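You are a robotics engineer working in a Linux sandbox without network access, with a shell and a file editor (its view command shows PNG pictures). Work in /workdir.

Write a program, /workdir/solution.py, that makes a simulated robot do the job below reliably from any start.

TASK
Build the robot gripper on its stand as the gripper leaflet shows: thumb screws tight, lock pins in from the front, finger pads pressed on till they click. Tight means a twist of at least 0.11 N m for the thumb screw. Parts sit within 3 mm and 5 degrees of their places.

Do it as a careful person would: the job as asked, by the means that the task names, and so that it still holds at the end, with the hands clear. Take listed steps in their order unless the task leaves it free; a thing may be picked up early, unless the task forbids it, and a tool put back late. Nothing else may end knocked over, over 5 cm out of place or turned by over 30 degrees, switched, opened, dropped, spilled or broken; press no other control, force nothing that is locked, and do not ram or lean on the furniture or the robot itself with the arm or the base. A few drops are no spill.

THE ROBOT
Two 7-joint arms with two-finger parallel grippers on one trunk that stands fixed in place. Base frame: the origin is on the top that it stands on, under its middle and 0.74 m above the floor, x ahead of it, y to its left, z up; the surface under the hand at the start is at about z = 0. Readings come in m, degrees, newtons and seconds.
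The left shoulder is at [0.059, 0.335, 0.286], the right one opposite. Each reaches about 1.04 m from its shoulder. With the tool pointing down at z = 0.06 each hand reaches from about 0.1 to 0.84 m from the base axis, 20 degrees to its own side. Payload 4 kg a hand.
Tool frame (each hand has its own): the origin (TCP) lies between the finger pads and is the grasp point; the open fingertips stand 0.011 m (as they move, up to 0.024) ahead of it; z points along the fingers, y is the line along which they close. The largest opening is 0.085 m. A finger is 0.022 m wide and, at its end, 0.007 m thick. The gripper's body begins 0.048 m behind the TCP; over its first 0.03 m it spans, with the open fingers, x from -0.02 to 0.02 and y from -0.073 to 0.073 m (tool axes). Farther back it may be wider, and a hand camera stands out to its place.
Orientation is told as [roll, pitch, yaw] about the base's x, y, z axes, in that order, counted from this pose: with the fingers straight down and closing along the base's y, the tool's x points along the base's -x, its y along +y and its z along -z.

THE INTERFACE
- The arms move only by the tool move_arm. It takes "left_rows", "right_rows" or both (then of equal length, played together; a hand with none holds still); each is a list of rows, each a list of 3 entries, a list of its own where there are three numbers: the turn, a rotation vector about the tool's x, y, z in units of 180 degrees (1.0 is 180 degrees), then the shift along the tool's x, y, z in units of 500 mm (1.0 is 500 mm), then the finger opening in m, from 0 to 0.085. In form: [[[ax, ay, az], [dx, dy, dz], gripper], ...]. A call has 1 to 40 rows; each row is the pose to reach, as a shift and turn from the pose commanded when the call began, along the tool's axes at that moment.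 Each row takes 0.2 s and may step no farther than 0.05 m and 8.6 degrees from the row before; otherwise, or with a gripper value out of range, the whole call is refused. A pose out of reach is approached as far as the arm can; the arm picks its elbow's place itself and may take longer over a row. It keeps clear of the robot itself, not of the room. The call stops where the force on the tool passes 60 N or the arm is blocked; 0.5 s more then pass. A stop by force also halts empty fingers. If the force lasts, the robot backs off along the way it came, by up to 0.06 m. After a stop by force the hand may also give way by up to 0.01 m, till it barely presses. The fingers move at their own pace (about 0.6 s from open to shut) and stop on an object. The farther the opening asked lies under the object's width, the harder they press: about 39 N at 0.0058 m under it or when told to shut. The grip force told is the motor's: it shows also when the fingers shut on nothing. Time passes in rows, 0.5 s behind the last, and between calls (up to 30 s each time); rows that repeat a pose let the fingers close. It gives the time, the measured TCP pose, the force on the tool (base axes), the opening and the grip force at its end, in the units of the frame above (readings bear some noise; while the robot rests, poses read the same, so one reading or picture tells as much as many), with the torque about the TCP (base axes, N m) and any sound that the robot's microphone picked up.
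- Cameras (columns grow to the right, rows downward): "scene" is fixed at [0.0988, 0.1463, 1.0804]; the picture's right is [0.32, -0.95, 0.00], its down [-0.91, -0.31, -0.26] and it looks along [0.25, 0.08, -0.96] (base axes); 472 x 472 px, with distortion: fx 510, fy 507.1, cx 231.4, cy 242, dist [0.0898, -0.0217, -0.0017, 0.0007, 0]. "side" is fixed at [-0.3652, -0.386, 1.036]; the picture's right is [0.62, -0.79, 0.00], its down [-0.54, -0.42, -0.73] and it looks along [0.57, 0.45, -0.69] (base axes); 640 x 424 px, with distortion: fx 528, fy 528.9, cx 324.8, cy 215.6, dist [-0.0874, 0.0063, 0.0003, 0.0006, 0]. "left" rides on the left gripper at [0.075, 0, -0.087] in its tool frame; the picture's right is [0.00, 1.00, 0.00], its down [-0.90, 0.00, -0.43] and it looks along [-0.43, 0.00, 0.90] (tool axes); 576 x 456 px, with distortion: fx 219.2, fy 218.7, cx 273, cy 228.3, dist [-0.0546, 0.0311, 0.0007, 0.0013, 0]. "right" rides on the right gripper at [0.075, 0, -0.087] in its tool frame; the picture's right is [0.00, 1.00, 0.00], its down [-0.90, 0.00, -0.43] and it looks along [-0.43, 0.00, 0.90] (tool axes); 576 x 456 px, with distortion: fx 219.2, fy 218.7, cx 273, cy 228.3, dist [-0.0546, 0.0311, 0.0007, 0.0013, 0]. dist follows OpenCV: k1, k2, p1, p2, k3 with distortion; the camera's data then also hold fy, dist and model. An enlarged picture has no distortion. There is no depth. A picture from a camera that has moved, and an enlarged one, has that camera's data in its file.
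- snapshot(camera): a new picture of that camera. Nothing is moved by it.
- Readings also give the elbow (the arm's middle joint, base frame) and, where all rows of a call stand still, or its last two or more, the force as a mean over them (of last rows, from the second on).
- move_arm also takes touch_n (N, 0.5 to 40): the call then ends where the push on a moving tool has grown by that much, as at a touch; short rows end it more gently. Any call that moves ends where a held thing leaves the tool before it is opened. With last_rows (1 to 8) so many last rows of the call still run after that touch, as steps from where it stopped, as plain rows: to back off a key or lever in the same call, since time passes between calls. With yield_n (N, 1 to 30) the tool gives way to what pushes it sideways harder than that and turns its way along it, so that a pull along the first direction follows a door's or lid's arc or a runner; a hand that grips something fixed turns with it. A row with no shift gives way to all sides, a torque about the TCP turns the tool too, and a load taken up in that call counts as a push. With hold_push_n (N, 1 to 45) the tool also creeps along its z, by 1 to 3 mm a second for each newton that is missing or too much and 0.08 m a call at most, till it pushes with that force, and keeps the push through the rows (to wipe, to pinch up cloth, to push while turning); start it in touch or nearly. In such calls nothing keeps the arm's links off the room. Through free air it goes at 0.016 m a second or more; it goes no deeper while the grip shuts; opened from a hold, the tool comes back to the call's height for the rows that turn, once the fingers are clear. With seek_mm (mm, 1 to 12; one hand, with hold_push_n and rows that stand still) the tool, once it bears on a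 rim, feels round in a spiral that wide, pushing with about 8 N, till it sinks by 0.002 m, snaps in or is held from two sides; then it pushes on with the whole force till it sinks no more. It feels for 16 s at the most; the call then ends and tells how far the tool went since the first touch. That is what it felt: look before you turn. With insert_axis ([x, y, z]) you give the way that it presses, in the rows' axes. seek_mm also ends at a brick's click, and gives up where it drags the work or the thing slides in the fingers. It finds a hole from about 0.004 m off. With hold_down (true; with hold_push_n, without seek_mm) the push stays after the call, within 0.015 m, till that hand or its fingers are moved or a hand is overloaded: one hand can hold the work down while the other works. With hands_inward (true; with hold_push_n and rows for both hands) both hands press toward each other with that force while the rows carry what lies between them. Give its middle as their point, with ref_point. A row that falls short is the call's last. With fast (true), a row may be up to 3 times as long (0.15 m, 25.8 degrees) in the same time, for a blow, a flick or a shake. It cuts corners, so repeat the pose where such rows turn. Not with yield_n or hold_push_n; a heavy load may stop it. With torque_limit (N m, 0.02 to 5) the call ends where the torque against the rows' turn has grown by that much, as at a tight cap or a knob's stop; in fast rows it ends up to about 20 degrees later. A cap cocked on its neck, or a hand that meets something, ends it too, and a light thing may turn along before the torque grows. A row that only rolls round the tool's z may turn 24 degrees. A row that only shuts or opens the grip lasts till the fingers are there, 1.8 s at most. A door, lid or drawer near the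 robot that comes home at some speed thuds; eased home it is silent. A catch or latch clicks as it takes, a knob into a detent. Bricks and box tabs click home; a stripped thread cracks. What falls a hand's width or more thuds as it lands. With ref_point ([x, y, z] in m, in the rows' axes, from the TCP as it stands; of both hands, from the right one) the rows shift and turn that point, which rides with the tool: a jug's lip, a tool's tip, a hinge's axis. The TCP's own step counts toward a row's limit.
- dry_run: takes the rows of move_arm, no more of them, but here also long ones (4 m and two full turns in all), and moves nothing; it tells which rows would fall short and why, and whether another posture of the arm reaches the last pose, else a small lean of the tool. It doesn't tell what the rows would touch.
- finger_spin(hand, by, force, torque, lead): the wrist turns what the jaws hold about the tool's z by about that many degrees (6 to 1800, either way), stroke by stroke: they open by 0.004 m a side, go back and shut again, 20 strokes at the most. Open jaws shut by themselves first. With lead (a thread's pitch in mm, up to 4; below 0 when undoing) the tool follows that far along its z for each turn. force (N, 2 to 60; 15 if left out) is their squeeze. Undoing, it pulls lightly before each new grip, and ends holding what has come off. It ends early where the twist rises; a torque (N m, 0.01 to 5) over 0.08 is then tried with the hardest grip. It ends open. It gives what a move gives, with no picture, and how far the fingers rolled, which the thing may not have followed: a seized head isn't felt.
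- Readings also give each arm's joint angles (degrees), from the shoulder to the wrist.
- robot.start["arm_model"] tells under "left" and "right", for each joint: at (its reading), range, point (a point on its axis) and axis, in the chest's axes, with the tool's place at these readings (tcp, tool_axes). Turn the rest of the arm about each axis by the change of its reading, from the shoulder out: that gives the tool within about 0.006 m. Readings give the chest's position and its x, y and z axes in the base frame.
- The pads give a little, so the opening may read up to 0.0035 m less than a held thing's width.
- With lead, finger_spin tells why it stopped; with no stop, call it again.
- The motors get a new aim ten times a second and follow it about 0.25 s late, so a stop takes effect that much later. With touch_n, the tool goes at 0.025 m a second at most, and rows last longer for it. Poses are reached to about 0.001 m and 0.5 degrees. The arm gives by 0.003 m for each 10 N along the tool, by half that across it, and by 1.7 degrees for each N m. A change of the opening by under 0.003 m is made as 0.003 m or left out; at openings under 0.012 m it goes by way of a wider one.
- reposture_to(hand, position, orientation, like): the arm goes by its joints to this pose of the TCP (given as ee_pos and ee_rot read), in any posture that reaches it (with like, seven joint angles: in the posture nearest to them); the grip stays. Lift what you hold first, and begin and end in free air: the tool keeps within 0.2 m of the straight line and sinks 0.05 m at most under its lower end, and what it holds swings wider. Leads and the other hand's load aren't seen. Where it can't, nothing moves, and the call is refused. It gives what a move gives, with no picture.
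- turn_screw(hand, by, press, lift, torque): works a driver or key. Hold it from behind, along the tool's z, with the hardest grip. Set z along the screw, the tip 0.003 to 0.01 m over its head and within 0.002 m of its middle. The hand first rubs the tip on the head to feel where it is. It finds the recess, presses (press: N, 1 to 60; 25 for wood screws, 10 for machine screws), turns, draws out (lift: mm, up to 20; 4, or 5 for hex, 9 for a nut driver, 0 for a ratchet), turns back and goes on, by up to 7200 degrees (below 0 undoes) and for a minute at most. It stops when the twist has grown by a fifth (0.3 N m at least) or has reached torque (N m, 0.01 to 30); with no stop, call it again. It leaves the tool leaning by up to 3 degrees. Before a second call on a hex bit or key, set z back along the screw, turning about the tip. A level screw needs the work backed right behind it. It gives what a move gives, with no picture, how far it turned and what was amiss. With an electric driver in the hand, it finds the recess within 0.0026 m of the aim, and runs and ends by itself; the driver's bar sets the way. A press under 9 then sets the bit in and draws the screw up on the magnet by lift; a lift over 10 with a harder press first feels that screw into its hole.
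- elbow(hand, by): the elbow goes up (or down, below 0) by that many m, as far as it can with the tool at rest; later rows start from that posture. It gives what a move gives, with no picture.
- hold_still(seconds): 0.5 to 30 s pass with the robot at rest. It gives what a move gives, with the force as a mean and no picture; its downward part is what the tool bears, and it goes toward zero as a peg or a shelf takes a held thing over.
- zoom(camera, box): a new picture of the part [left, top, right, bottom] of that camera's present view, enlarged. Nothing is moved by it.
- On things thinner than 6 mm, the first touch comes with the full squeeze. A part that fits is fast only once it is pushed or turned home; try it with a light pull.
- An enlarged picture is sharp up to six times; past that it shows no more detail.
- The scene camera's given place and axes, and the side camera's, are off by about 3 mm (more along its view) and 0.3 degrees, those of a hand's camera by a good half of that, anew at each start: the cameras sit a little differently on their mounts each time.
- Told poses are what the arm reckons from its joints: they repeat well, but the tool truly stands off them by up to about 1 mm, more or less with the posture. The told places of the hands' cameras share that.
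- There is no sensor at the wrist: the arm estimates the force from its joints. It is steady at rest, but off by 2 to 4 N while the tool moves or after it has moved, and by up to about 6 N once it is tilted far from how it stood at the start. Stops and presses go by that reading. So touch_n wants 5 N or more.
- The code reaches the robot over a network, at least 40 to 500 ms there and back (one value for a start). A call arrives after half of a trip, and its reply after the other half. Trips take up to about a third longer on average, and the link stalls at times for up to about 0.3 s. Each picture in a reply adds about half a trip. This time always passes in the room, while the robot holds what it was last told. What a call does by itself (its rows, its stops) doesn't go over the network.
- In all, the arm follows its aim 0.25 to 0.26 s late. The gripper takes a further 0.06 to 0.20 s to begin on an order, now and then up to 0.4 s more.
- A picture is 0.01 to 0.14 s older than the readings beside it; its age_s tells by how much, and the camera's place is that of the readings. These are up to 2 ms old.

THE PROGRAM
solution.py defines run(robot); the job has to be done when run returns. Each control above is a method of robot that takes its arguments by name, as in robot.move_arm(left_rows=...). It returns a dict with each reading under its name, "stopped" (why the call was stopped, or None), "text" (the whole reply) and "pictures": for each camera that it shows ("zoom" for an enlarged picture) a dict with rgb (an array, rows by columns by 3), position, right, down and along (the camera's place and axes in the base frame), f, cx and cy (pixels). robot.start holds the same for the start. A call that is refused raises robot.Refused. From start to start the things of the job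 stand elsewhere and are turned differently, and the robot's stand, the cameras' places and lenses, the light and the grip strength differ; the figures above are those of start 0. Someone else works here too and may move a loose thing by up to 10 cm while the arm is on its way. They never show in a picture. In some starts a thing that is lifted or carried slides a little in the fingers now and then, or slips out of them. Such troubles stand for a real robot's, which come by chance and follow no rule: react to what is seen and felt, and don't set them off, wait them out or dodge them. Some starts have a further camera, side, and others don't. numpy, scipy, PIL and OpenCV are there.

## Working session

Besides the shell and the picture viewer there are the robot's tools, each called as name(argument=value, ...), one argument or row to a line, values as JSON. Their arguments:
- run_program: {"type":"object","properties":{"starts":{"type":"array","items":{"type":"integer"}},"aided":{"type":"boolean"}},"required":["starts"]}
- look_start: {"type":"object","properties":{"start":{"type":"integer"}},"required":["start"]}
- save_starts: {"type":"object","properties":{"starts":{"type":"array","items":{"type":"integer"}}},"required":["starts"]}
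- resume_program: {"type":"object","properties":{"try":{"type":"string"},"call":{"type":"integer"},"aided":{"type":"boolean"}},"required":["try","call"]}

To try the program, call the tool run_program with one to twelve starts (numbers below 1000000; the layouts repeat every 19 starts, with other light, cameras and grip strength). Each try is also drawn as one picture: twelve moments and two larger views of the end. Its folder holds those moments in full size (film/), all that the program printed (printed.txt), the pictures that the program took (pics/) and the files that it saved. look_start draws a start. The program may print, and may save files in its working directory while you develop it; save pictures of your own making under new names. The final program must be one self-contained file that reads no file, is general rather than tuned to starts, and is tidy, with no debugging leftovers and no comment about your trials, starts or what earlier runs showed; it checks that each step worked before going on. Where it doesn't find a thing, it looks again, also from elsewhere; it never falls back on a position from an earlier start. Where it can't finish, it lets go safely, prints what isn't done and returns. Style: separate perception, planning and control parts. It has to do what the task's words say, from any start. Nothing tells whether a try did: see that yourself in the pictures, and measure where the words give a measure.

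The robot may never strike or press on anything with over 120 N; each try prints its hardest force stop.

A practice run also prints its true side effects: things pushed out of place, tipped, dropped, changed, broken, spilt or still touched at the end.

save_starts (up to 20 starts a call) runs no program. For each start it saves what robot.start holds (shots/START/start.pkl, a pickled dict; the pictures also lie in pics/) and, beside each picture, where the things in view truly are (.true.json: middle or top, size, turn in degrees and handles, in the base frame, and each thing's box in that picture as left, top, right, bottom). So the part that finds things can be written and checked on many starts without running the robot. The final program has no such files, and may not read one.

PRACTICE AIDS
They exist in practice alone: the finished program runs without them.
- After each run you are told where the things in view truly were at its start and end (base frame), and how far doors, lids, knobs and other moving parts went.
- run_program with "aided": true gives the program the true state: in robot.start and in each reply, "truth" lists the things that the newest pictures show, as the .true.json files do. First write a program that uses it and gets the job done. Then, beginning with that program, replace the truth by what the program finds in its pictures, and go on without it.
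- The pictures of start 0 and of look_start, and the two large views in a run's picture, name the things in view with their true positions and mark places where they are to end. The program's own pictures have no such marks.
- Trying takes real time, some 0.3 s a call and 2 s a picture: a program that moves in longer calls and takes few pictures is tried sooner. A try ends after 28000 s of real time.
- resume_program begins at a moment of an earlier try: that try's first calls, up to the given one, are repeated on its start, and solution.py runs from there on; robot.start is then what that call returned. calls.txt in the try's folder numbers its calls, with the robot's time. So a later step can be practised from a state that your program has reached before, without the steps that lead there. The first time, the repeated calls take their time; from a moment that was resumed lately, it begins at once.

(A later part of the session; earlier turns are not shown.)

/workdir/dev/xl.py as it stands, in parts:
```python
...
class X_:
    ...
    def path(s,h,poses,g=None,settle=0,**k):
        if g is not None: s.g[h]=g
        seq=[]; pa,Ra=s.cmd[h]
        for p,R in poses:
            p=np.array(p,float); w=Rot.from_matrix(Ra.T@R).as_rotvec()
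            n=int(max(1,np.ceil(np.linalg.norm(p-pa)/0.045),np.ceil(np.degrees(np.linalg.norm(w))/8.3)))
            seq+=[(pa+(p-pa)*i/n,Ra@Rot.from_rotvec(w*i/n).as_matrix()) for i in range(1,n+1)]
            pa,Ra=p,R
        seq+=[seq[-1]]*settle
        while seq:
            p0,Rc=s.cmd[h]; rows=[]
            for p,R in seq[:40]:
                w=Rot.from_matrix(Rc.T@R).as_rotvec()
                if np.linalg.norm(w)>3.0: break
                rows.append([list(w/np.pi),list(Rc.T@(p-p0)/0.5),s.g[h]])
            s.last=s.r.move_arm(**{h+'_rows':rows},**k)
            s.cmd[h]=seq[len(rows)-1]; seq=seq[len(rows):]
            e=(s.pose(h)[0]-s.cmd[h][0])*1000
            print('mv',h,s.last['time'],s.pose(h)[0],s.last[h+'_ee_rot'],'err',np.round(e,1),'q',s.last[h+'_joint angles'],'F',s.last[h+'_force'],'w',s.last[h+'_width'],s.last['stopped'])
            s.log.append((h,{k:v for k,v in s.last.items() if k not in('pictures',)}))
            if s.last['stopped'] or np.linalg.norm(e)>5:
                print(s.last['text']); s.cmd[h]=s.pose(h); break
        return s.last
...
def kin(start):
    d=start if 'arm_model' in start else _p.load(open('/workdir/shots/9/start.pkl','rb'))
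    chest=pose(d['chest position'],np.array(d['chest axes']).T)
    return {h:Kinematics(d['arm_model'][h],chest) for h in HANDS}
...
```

View /workdir/tmp/a.png

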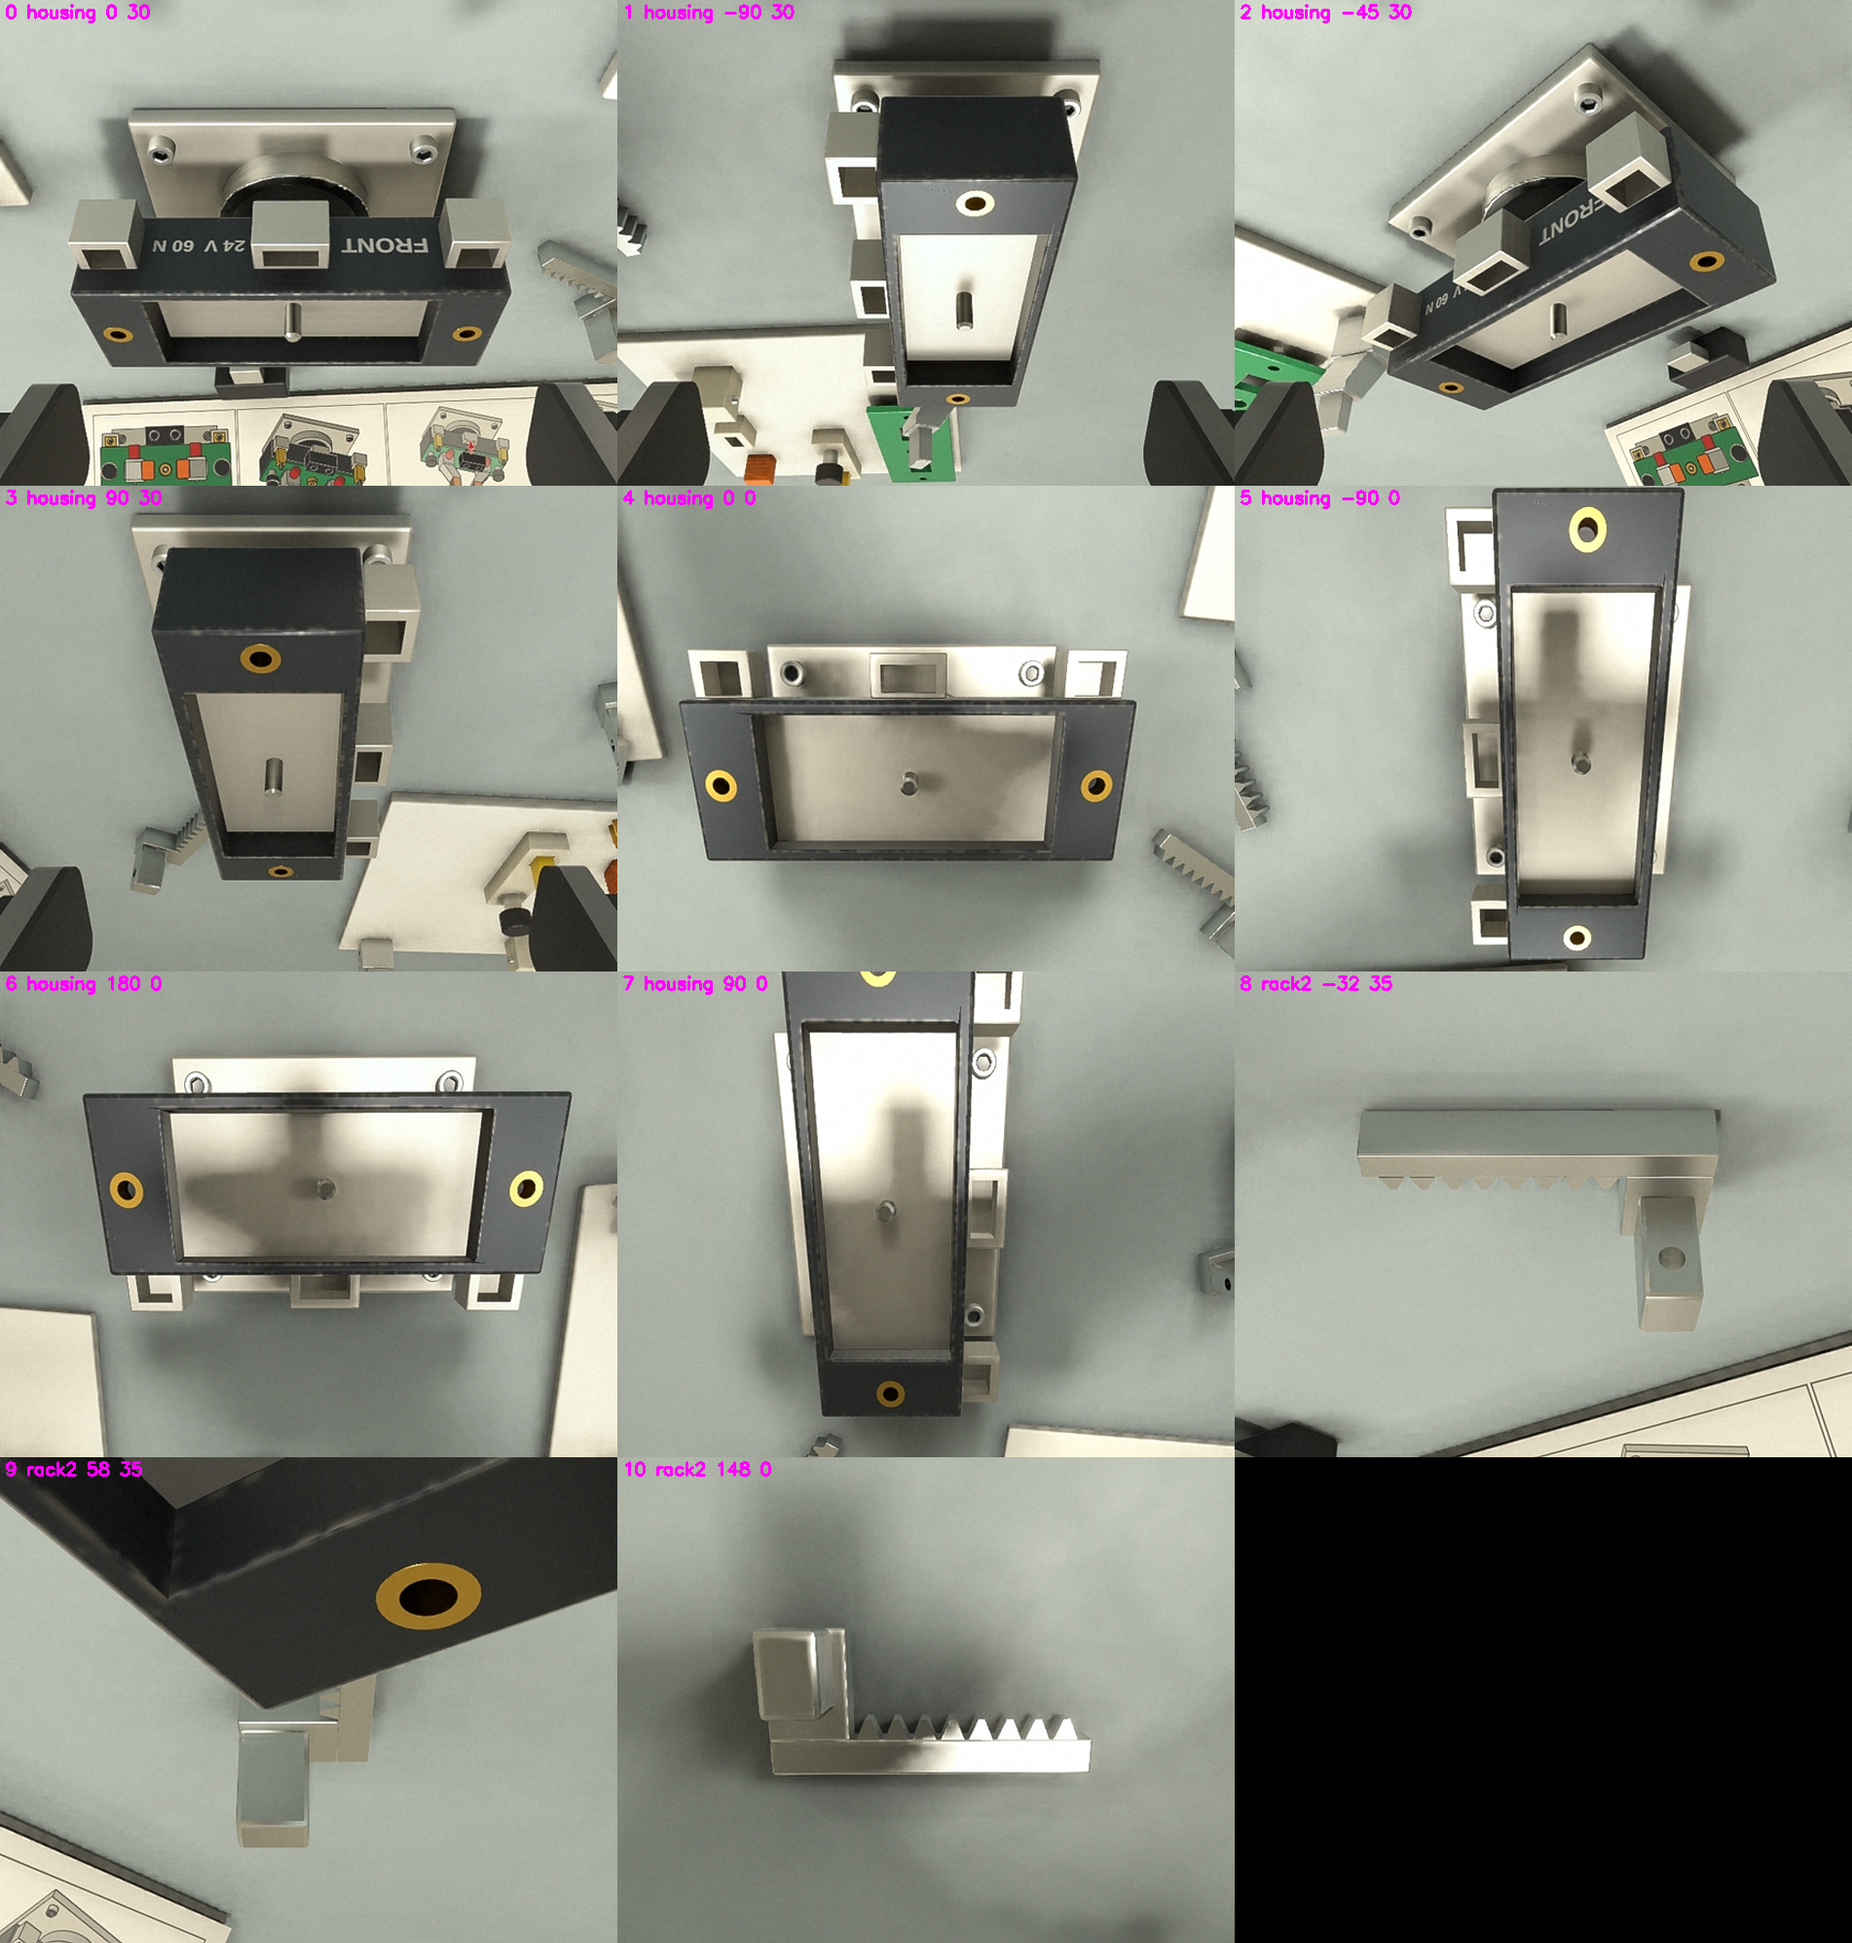

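View /workdir/tmp/b.png

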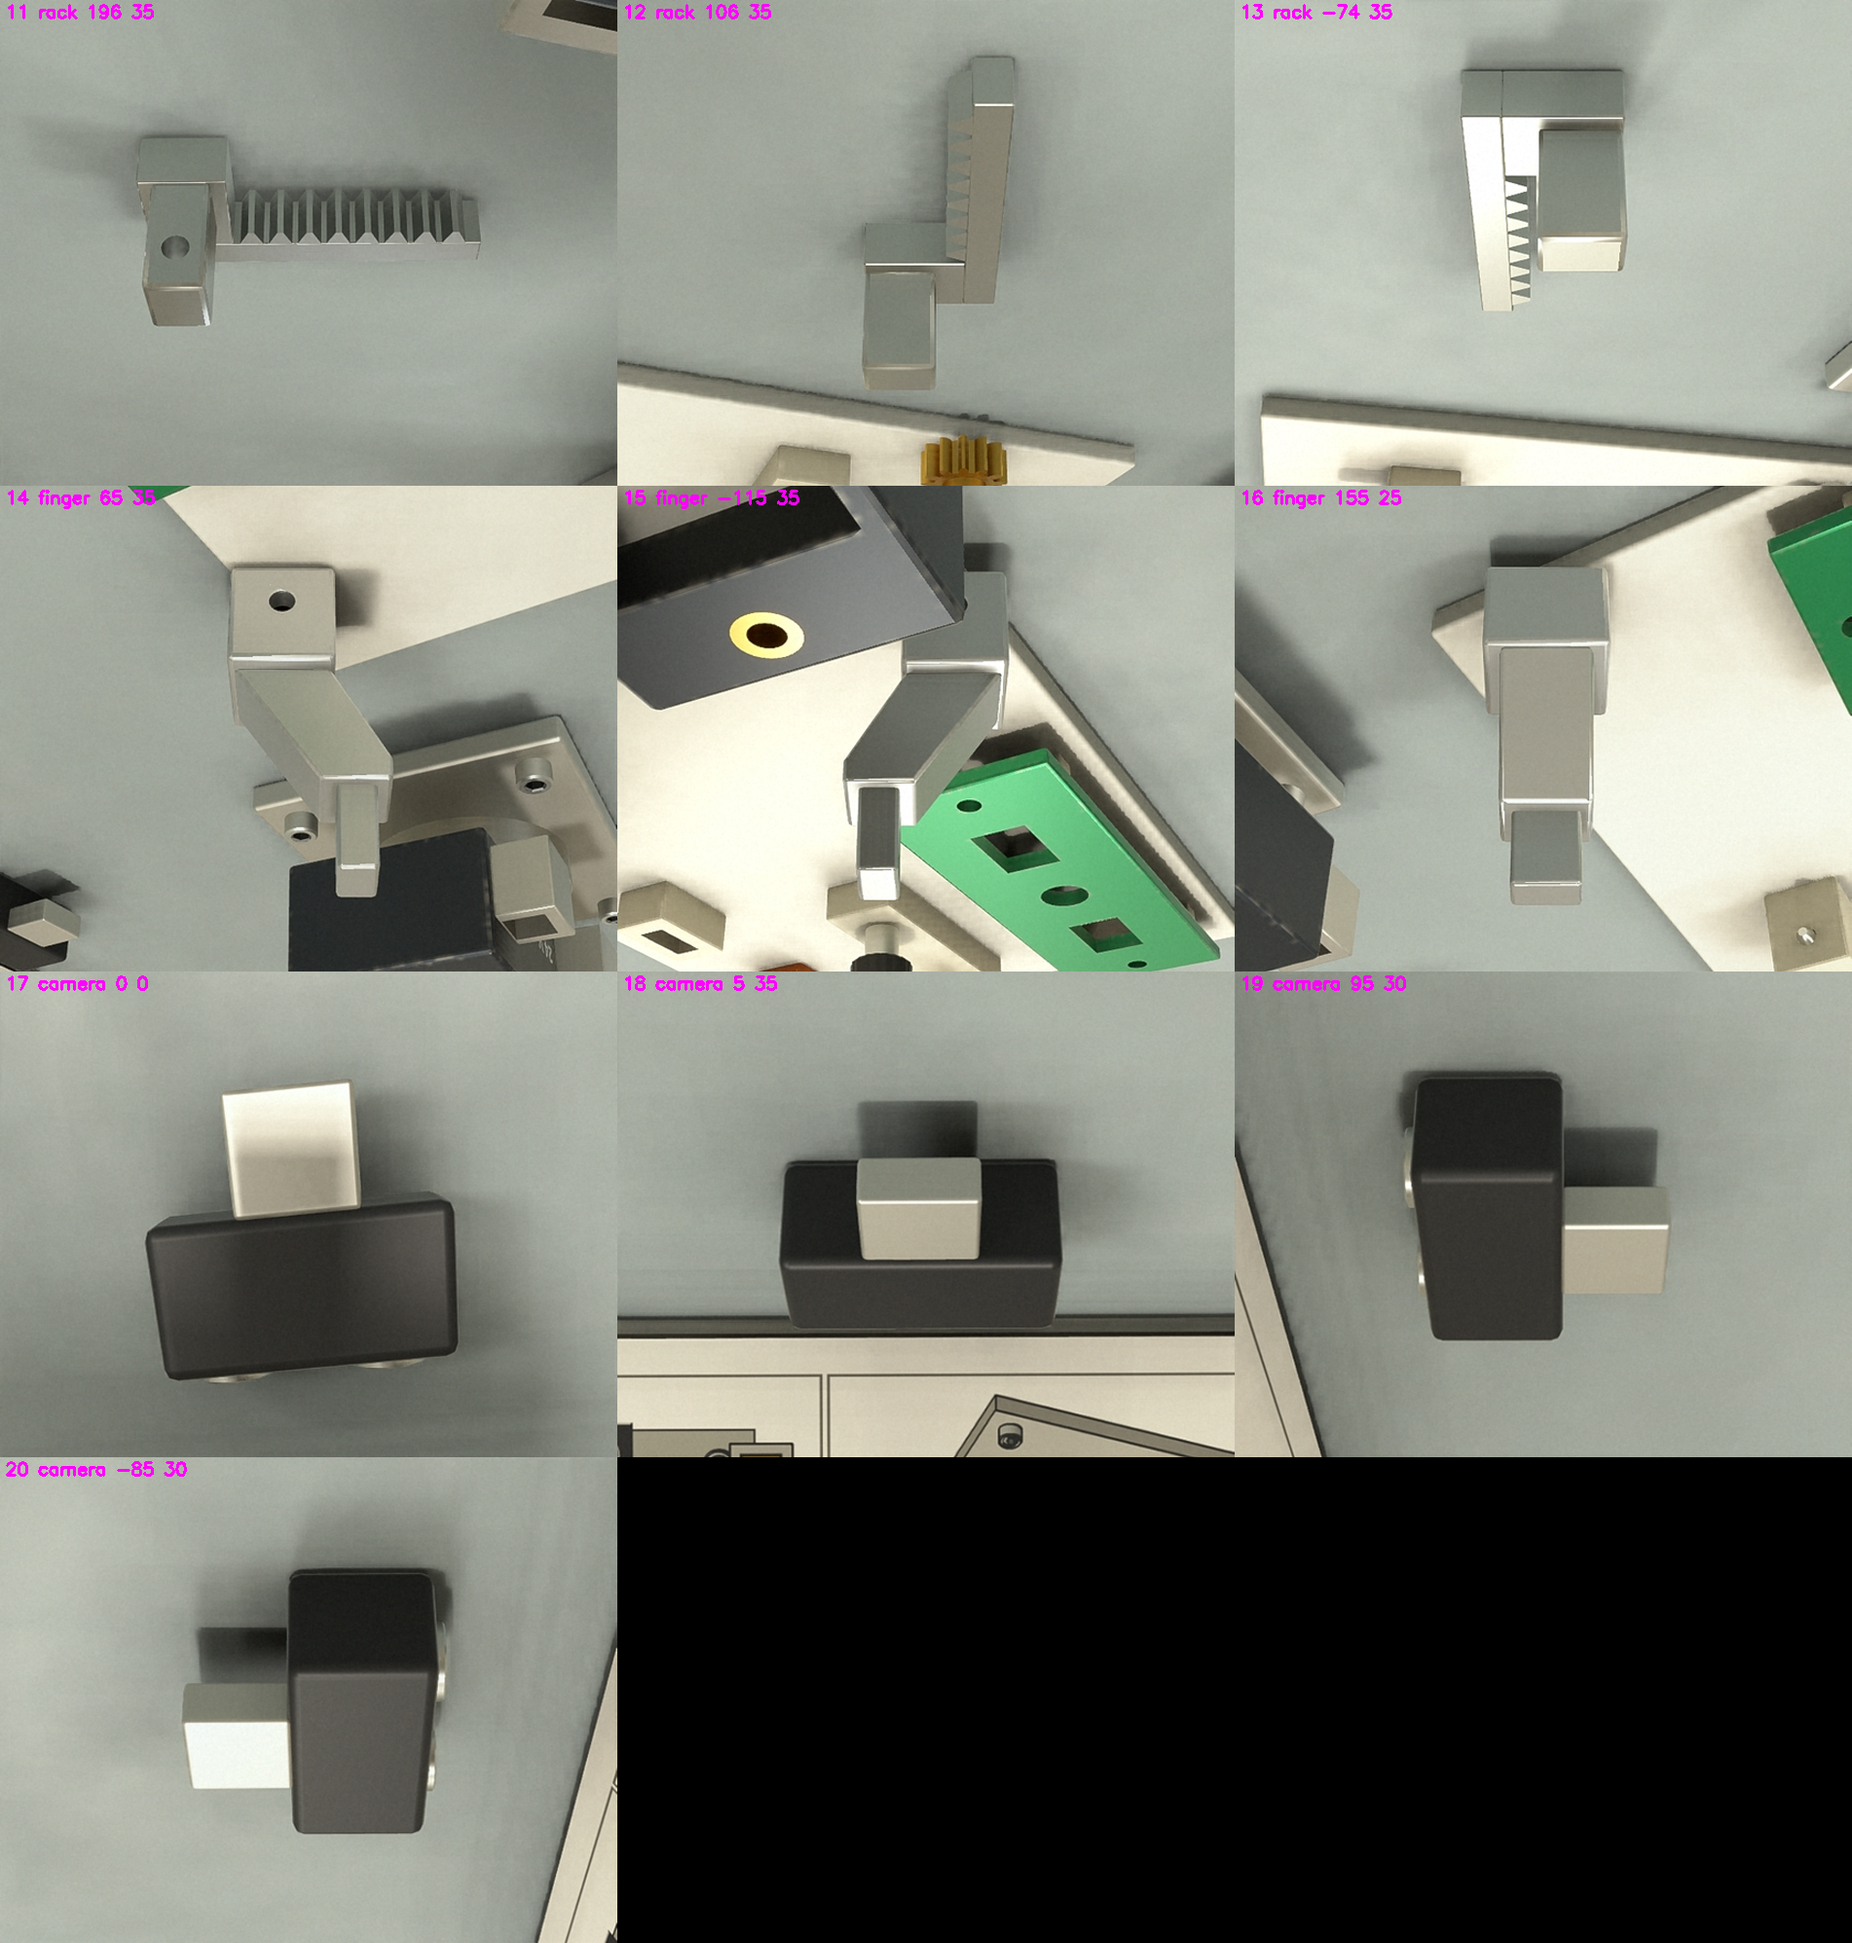

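View /workdir/tmp/c.png

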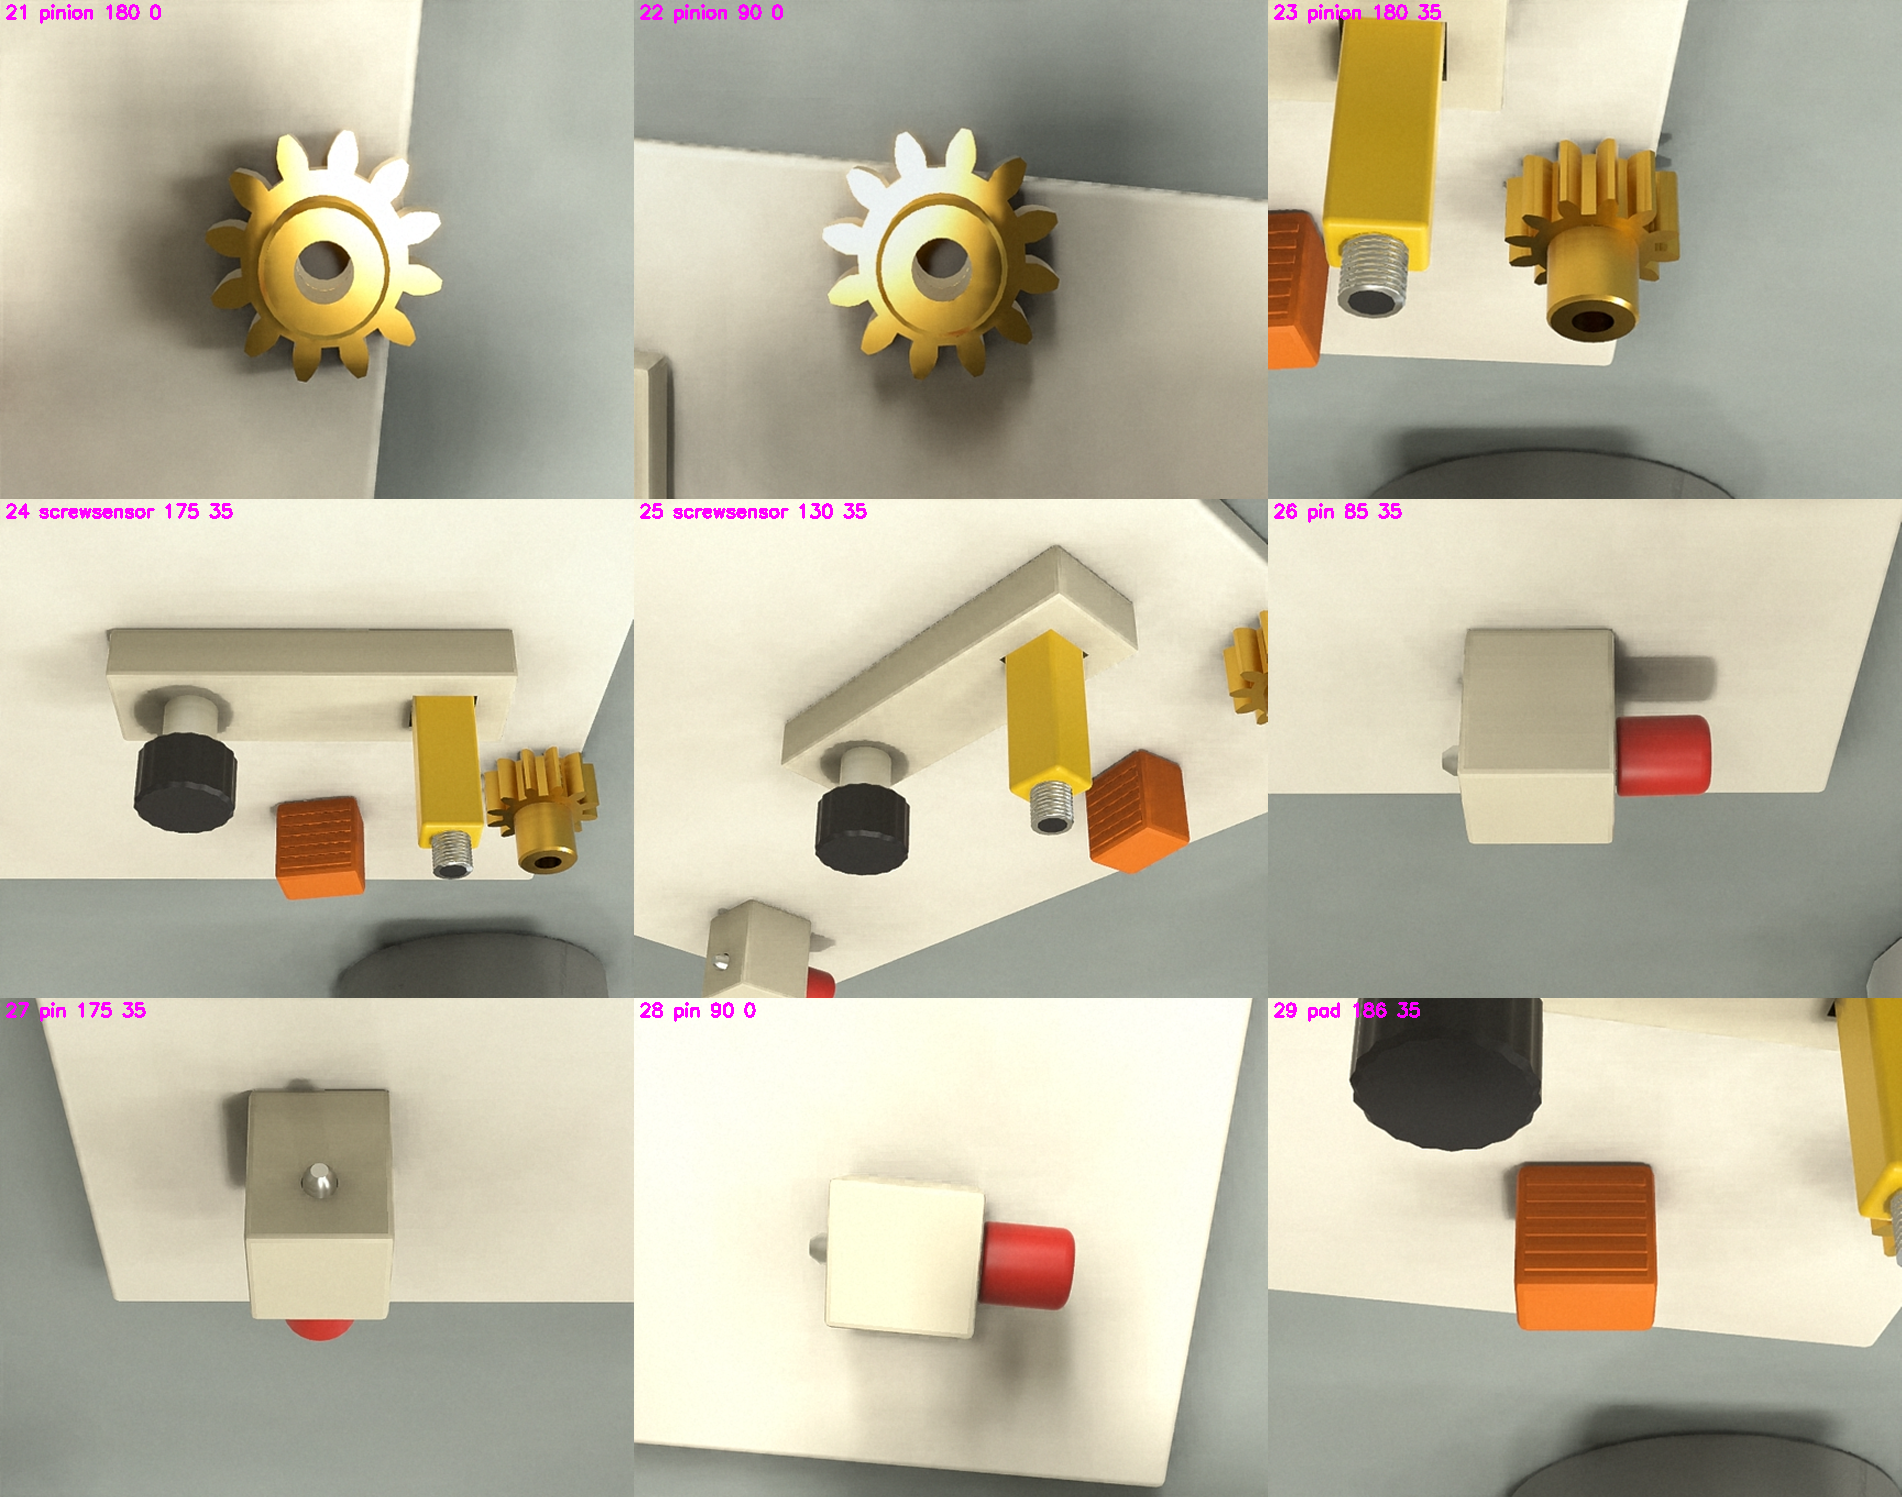

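```bash
cd /workdir; cat > tmp/t.py <<'E'
import pickle,numpy as np,cv2
def proj(p,P):
    R=np.array([p['right'],p['down'],p['along']]); x=(P-p['position'])@R.T
    z=np.maximum(x[...,2],1e-3); a=x[...,0]/z;b=x[...,1]/z; r=a*a+b*b
    k1,k2,p1,p2,k3=p['dist']; d=1+k1*r+k2*r*r
    u=(a*d+2*p1*a*b+p2*(r+2*a*a))*p['f']+p['cx']; v=(b*d+p1*(r+2*b*b)+2*p2*a*b)*p['fy']+p['cy']
    u[(r>3.2)|(x[...,2]<0.01)]=-1
    return u.astype(np.float32),v.astype(np.float32)
ims=[]
for s in range(19):
    d=pickle.load(open(f'shots/{s}/start.pkl','rb'))
    xs=np.arange(1.0,-0.2,-0.004); ys=np.arange(1.2,-0.7,-0.004)
    P=np.stack(np.broadcast_arrays(xs[:,None],ys[None],0*xs[:,None]),-1)
    o=np.zeros(P.shape,np.uint8)
    for c in ('side','scene','right','left'):
        u,v=proj(d['pictures'][c],P); im=cv2.remap(d['pictures'][c]['rgb'],u,v,cv2.INTER_LINEAR)
        m=(im.sum(-1)>0)
        if c in('left','right'): m&=(im.sum(-1)>130)&(P[...,0]>0.3)&((P[...,1]>d['left_ee_pos'][1]-0.25) if c=='left' else (P[...,1]<d['left_ee_pos'][1]-0.25))
        o[m]=im[m]
    o=np.ascontiguousarray(o[...,::-1])
    for y in np.arange(-0.6,1.2,0.2): cv2.line(o,(int((1.2-y)/0.004),0),(int((1.2-y)/0.004),400),(255,0,255) if abs(y)<0.01 else (0,200,200),1)
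    for x in np.arange(0,1,0.2): cv2.line(o,(0,int((1-x)/0.004)),(500,int((1-x)/0.004)),(255,0,255) if x==0 else (0,200,200),1)
    cv2.putText(o,str(s),(5,20),0,0.7,(255,0,255),2); ims.append(o)
ims.append(ims[0]*0)
cv2.imwrite('tmp/a.png',np.vstack([np.hstack(ims[i:i+4]) for i in range(0,20,4)]))
E
python3 tmp/t.py
```

```text
(no output)
```

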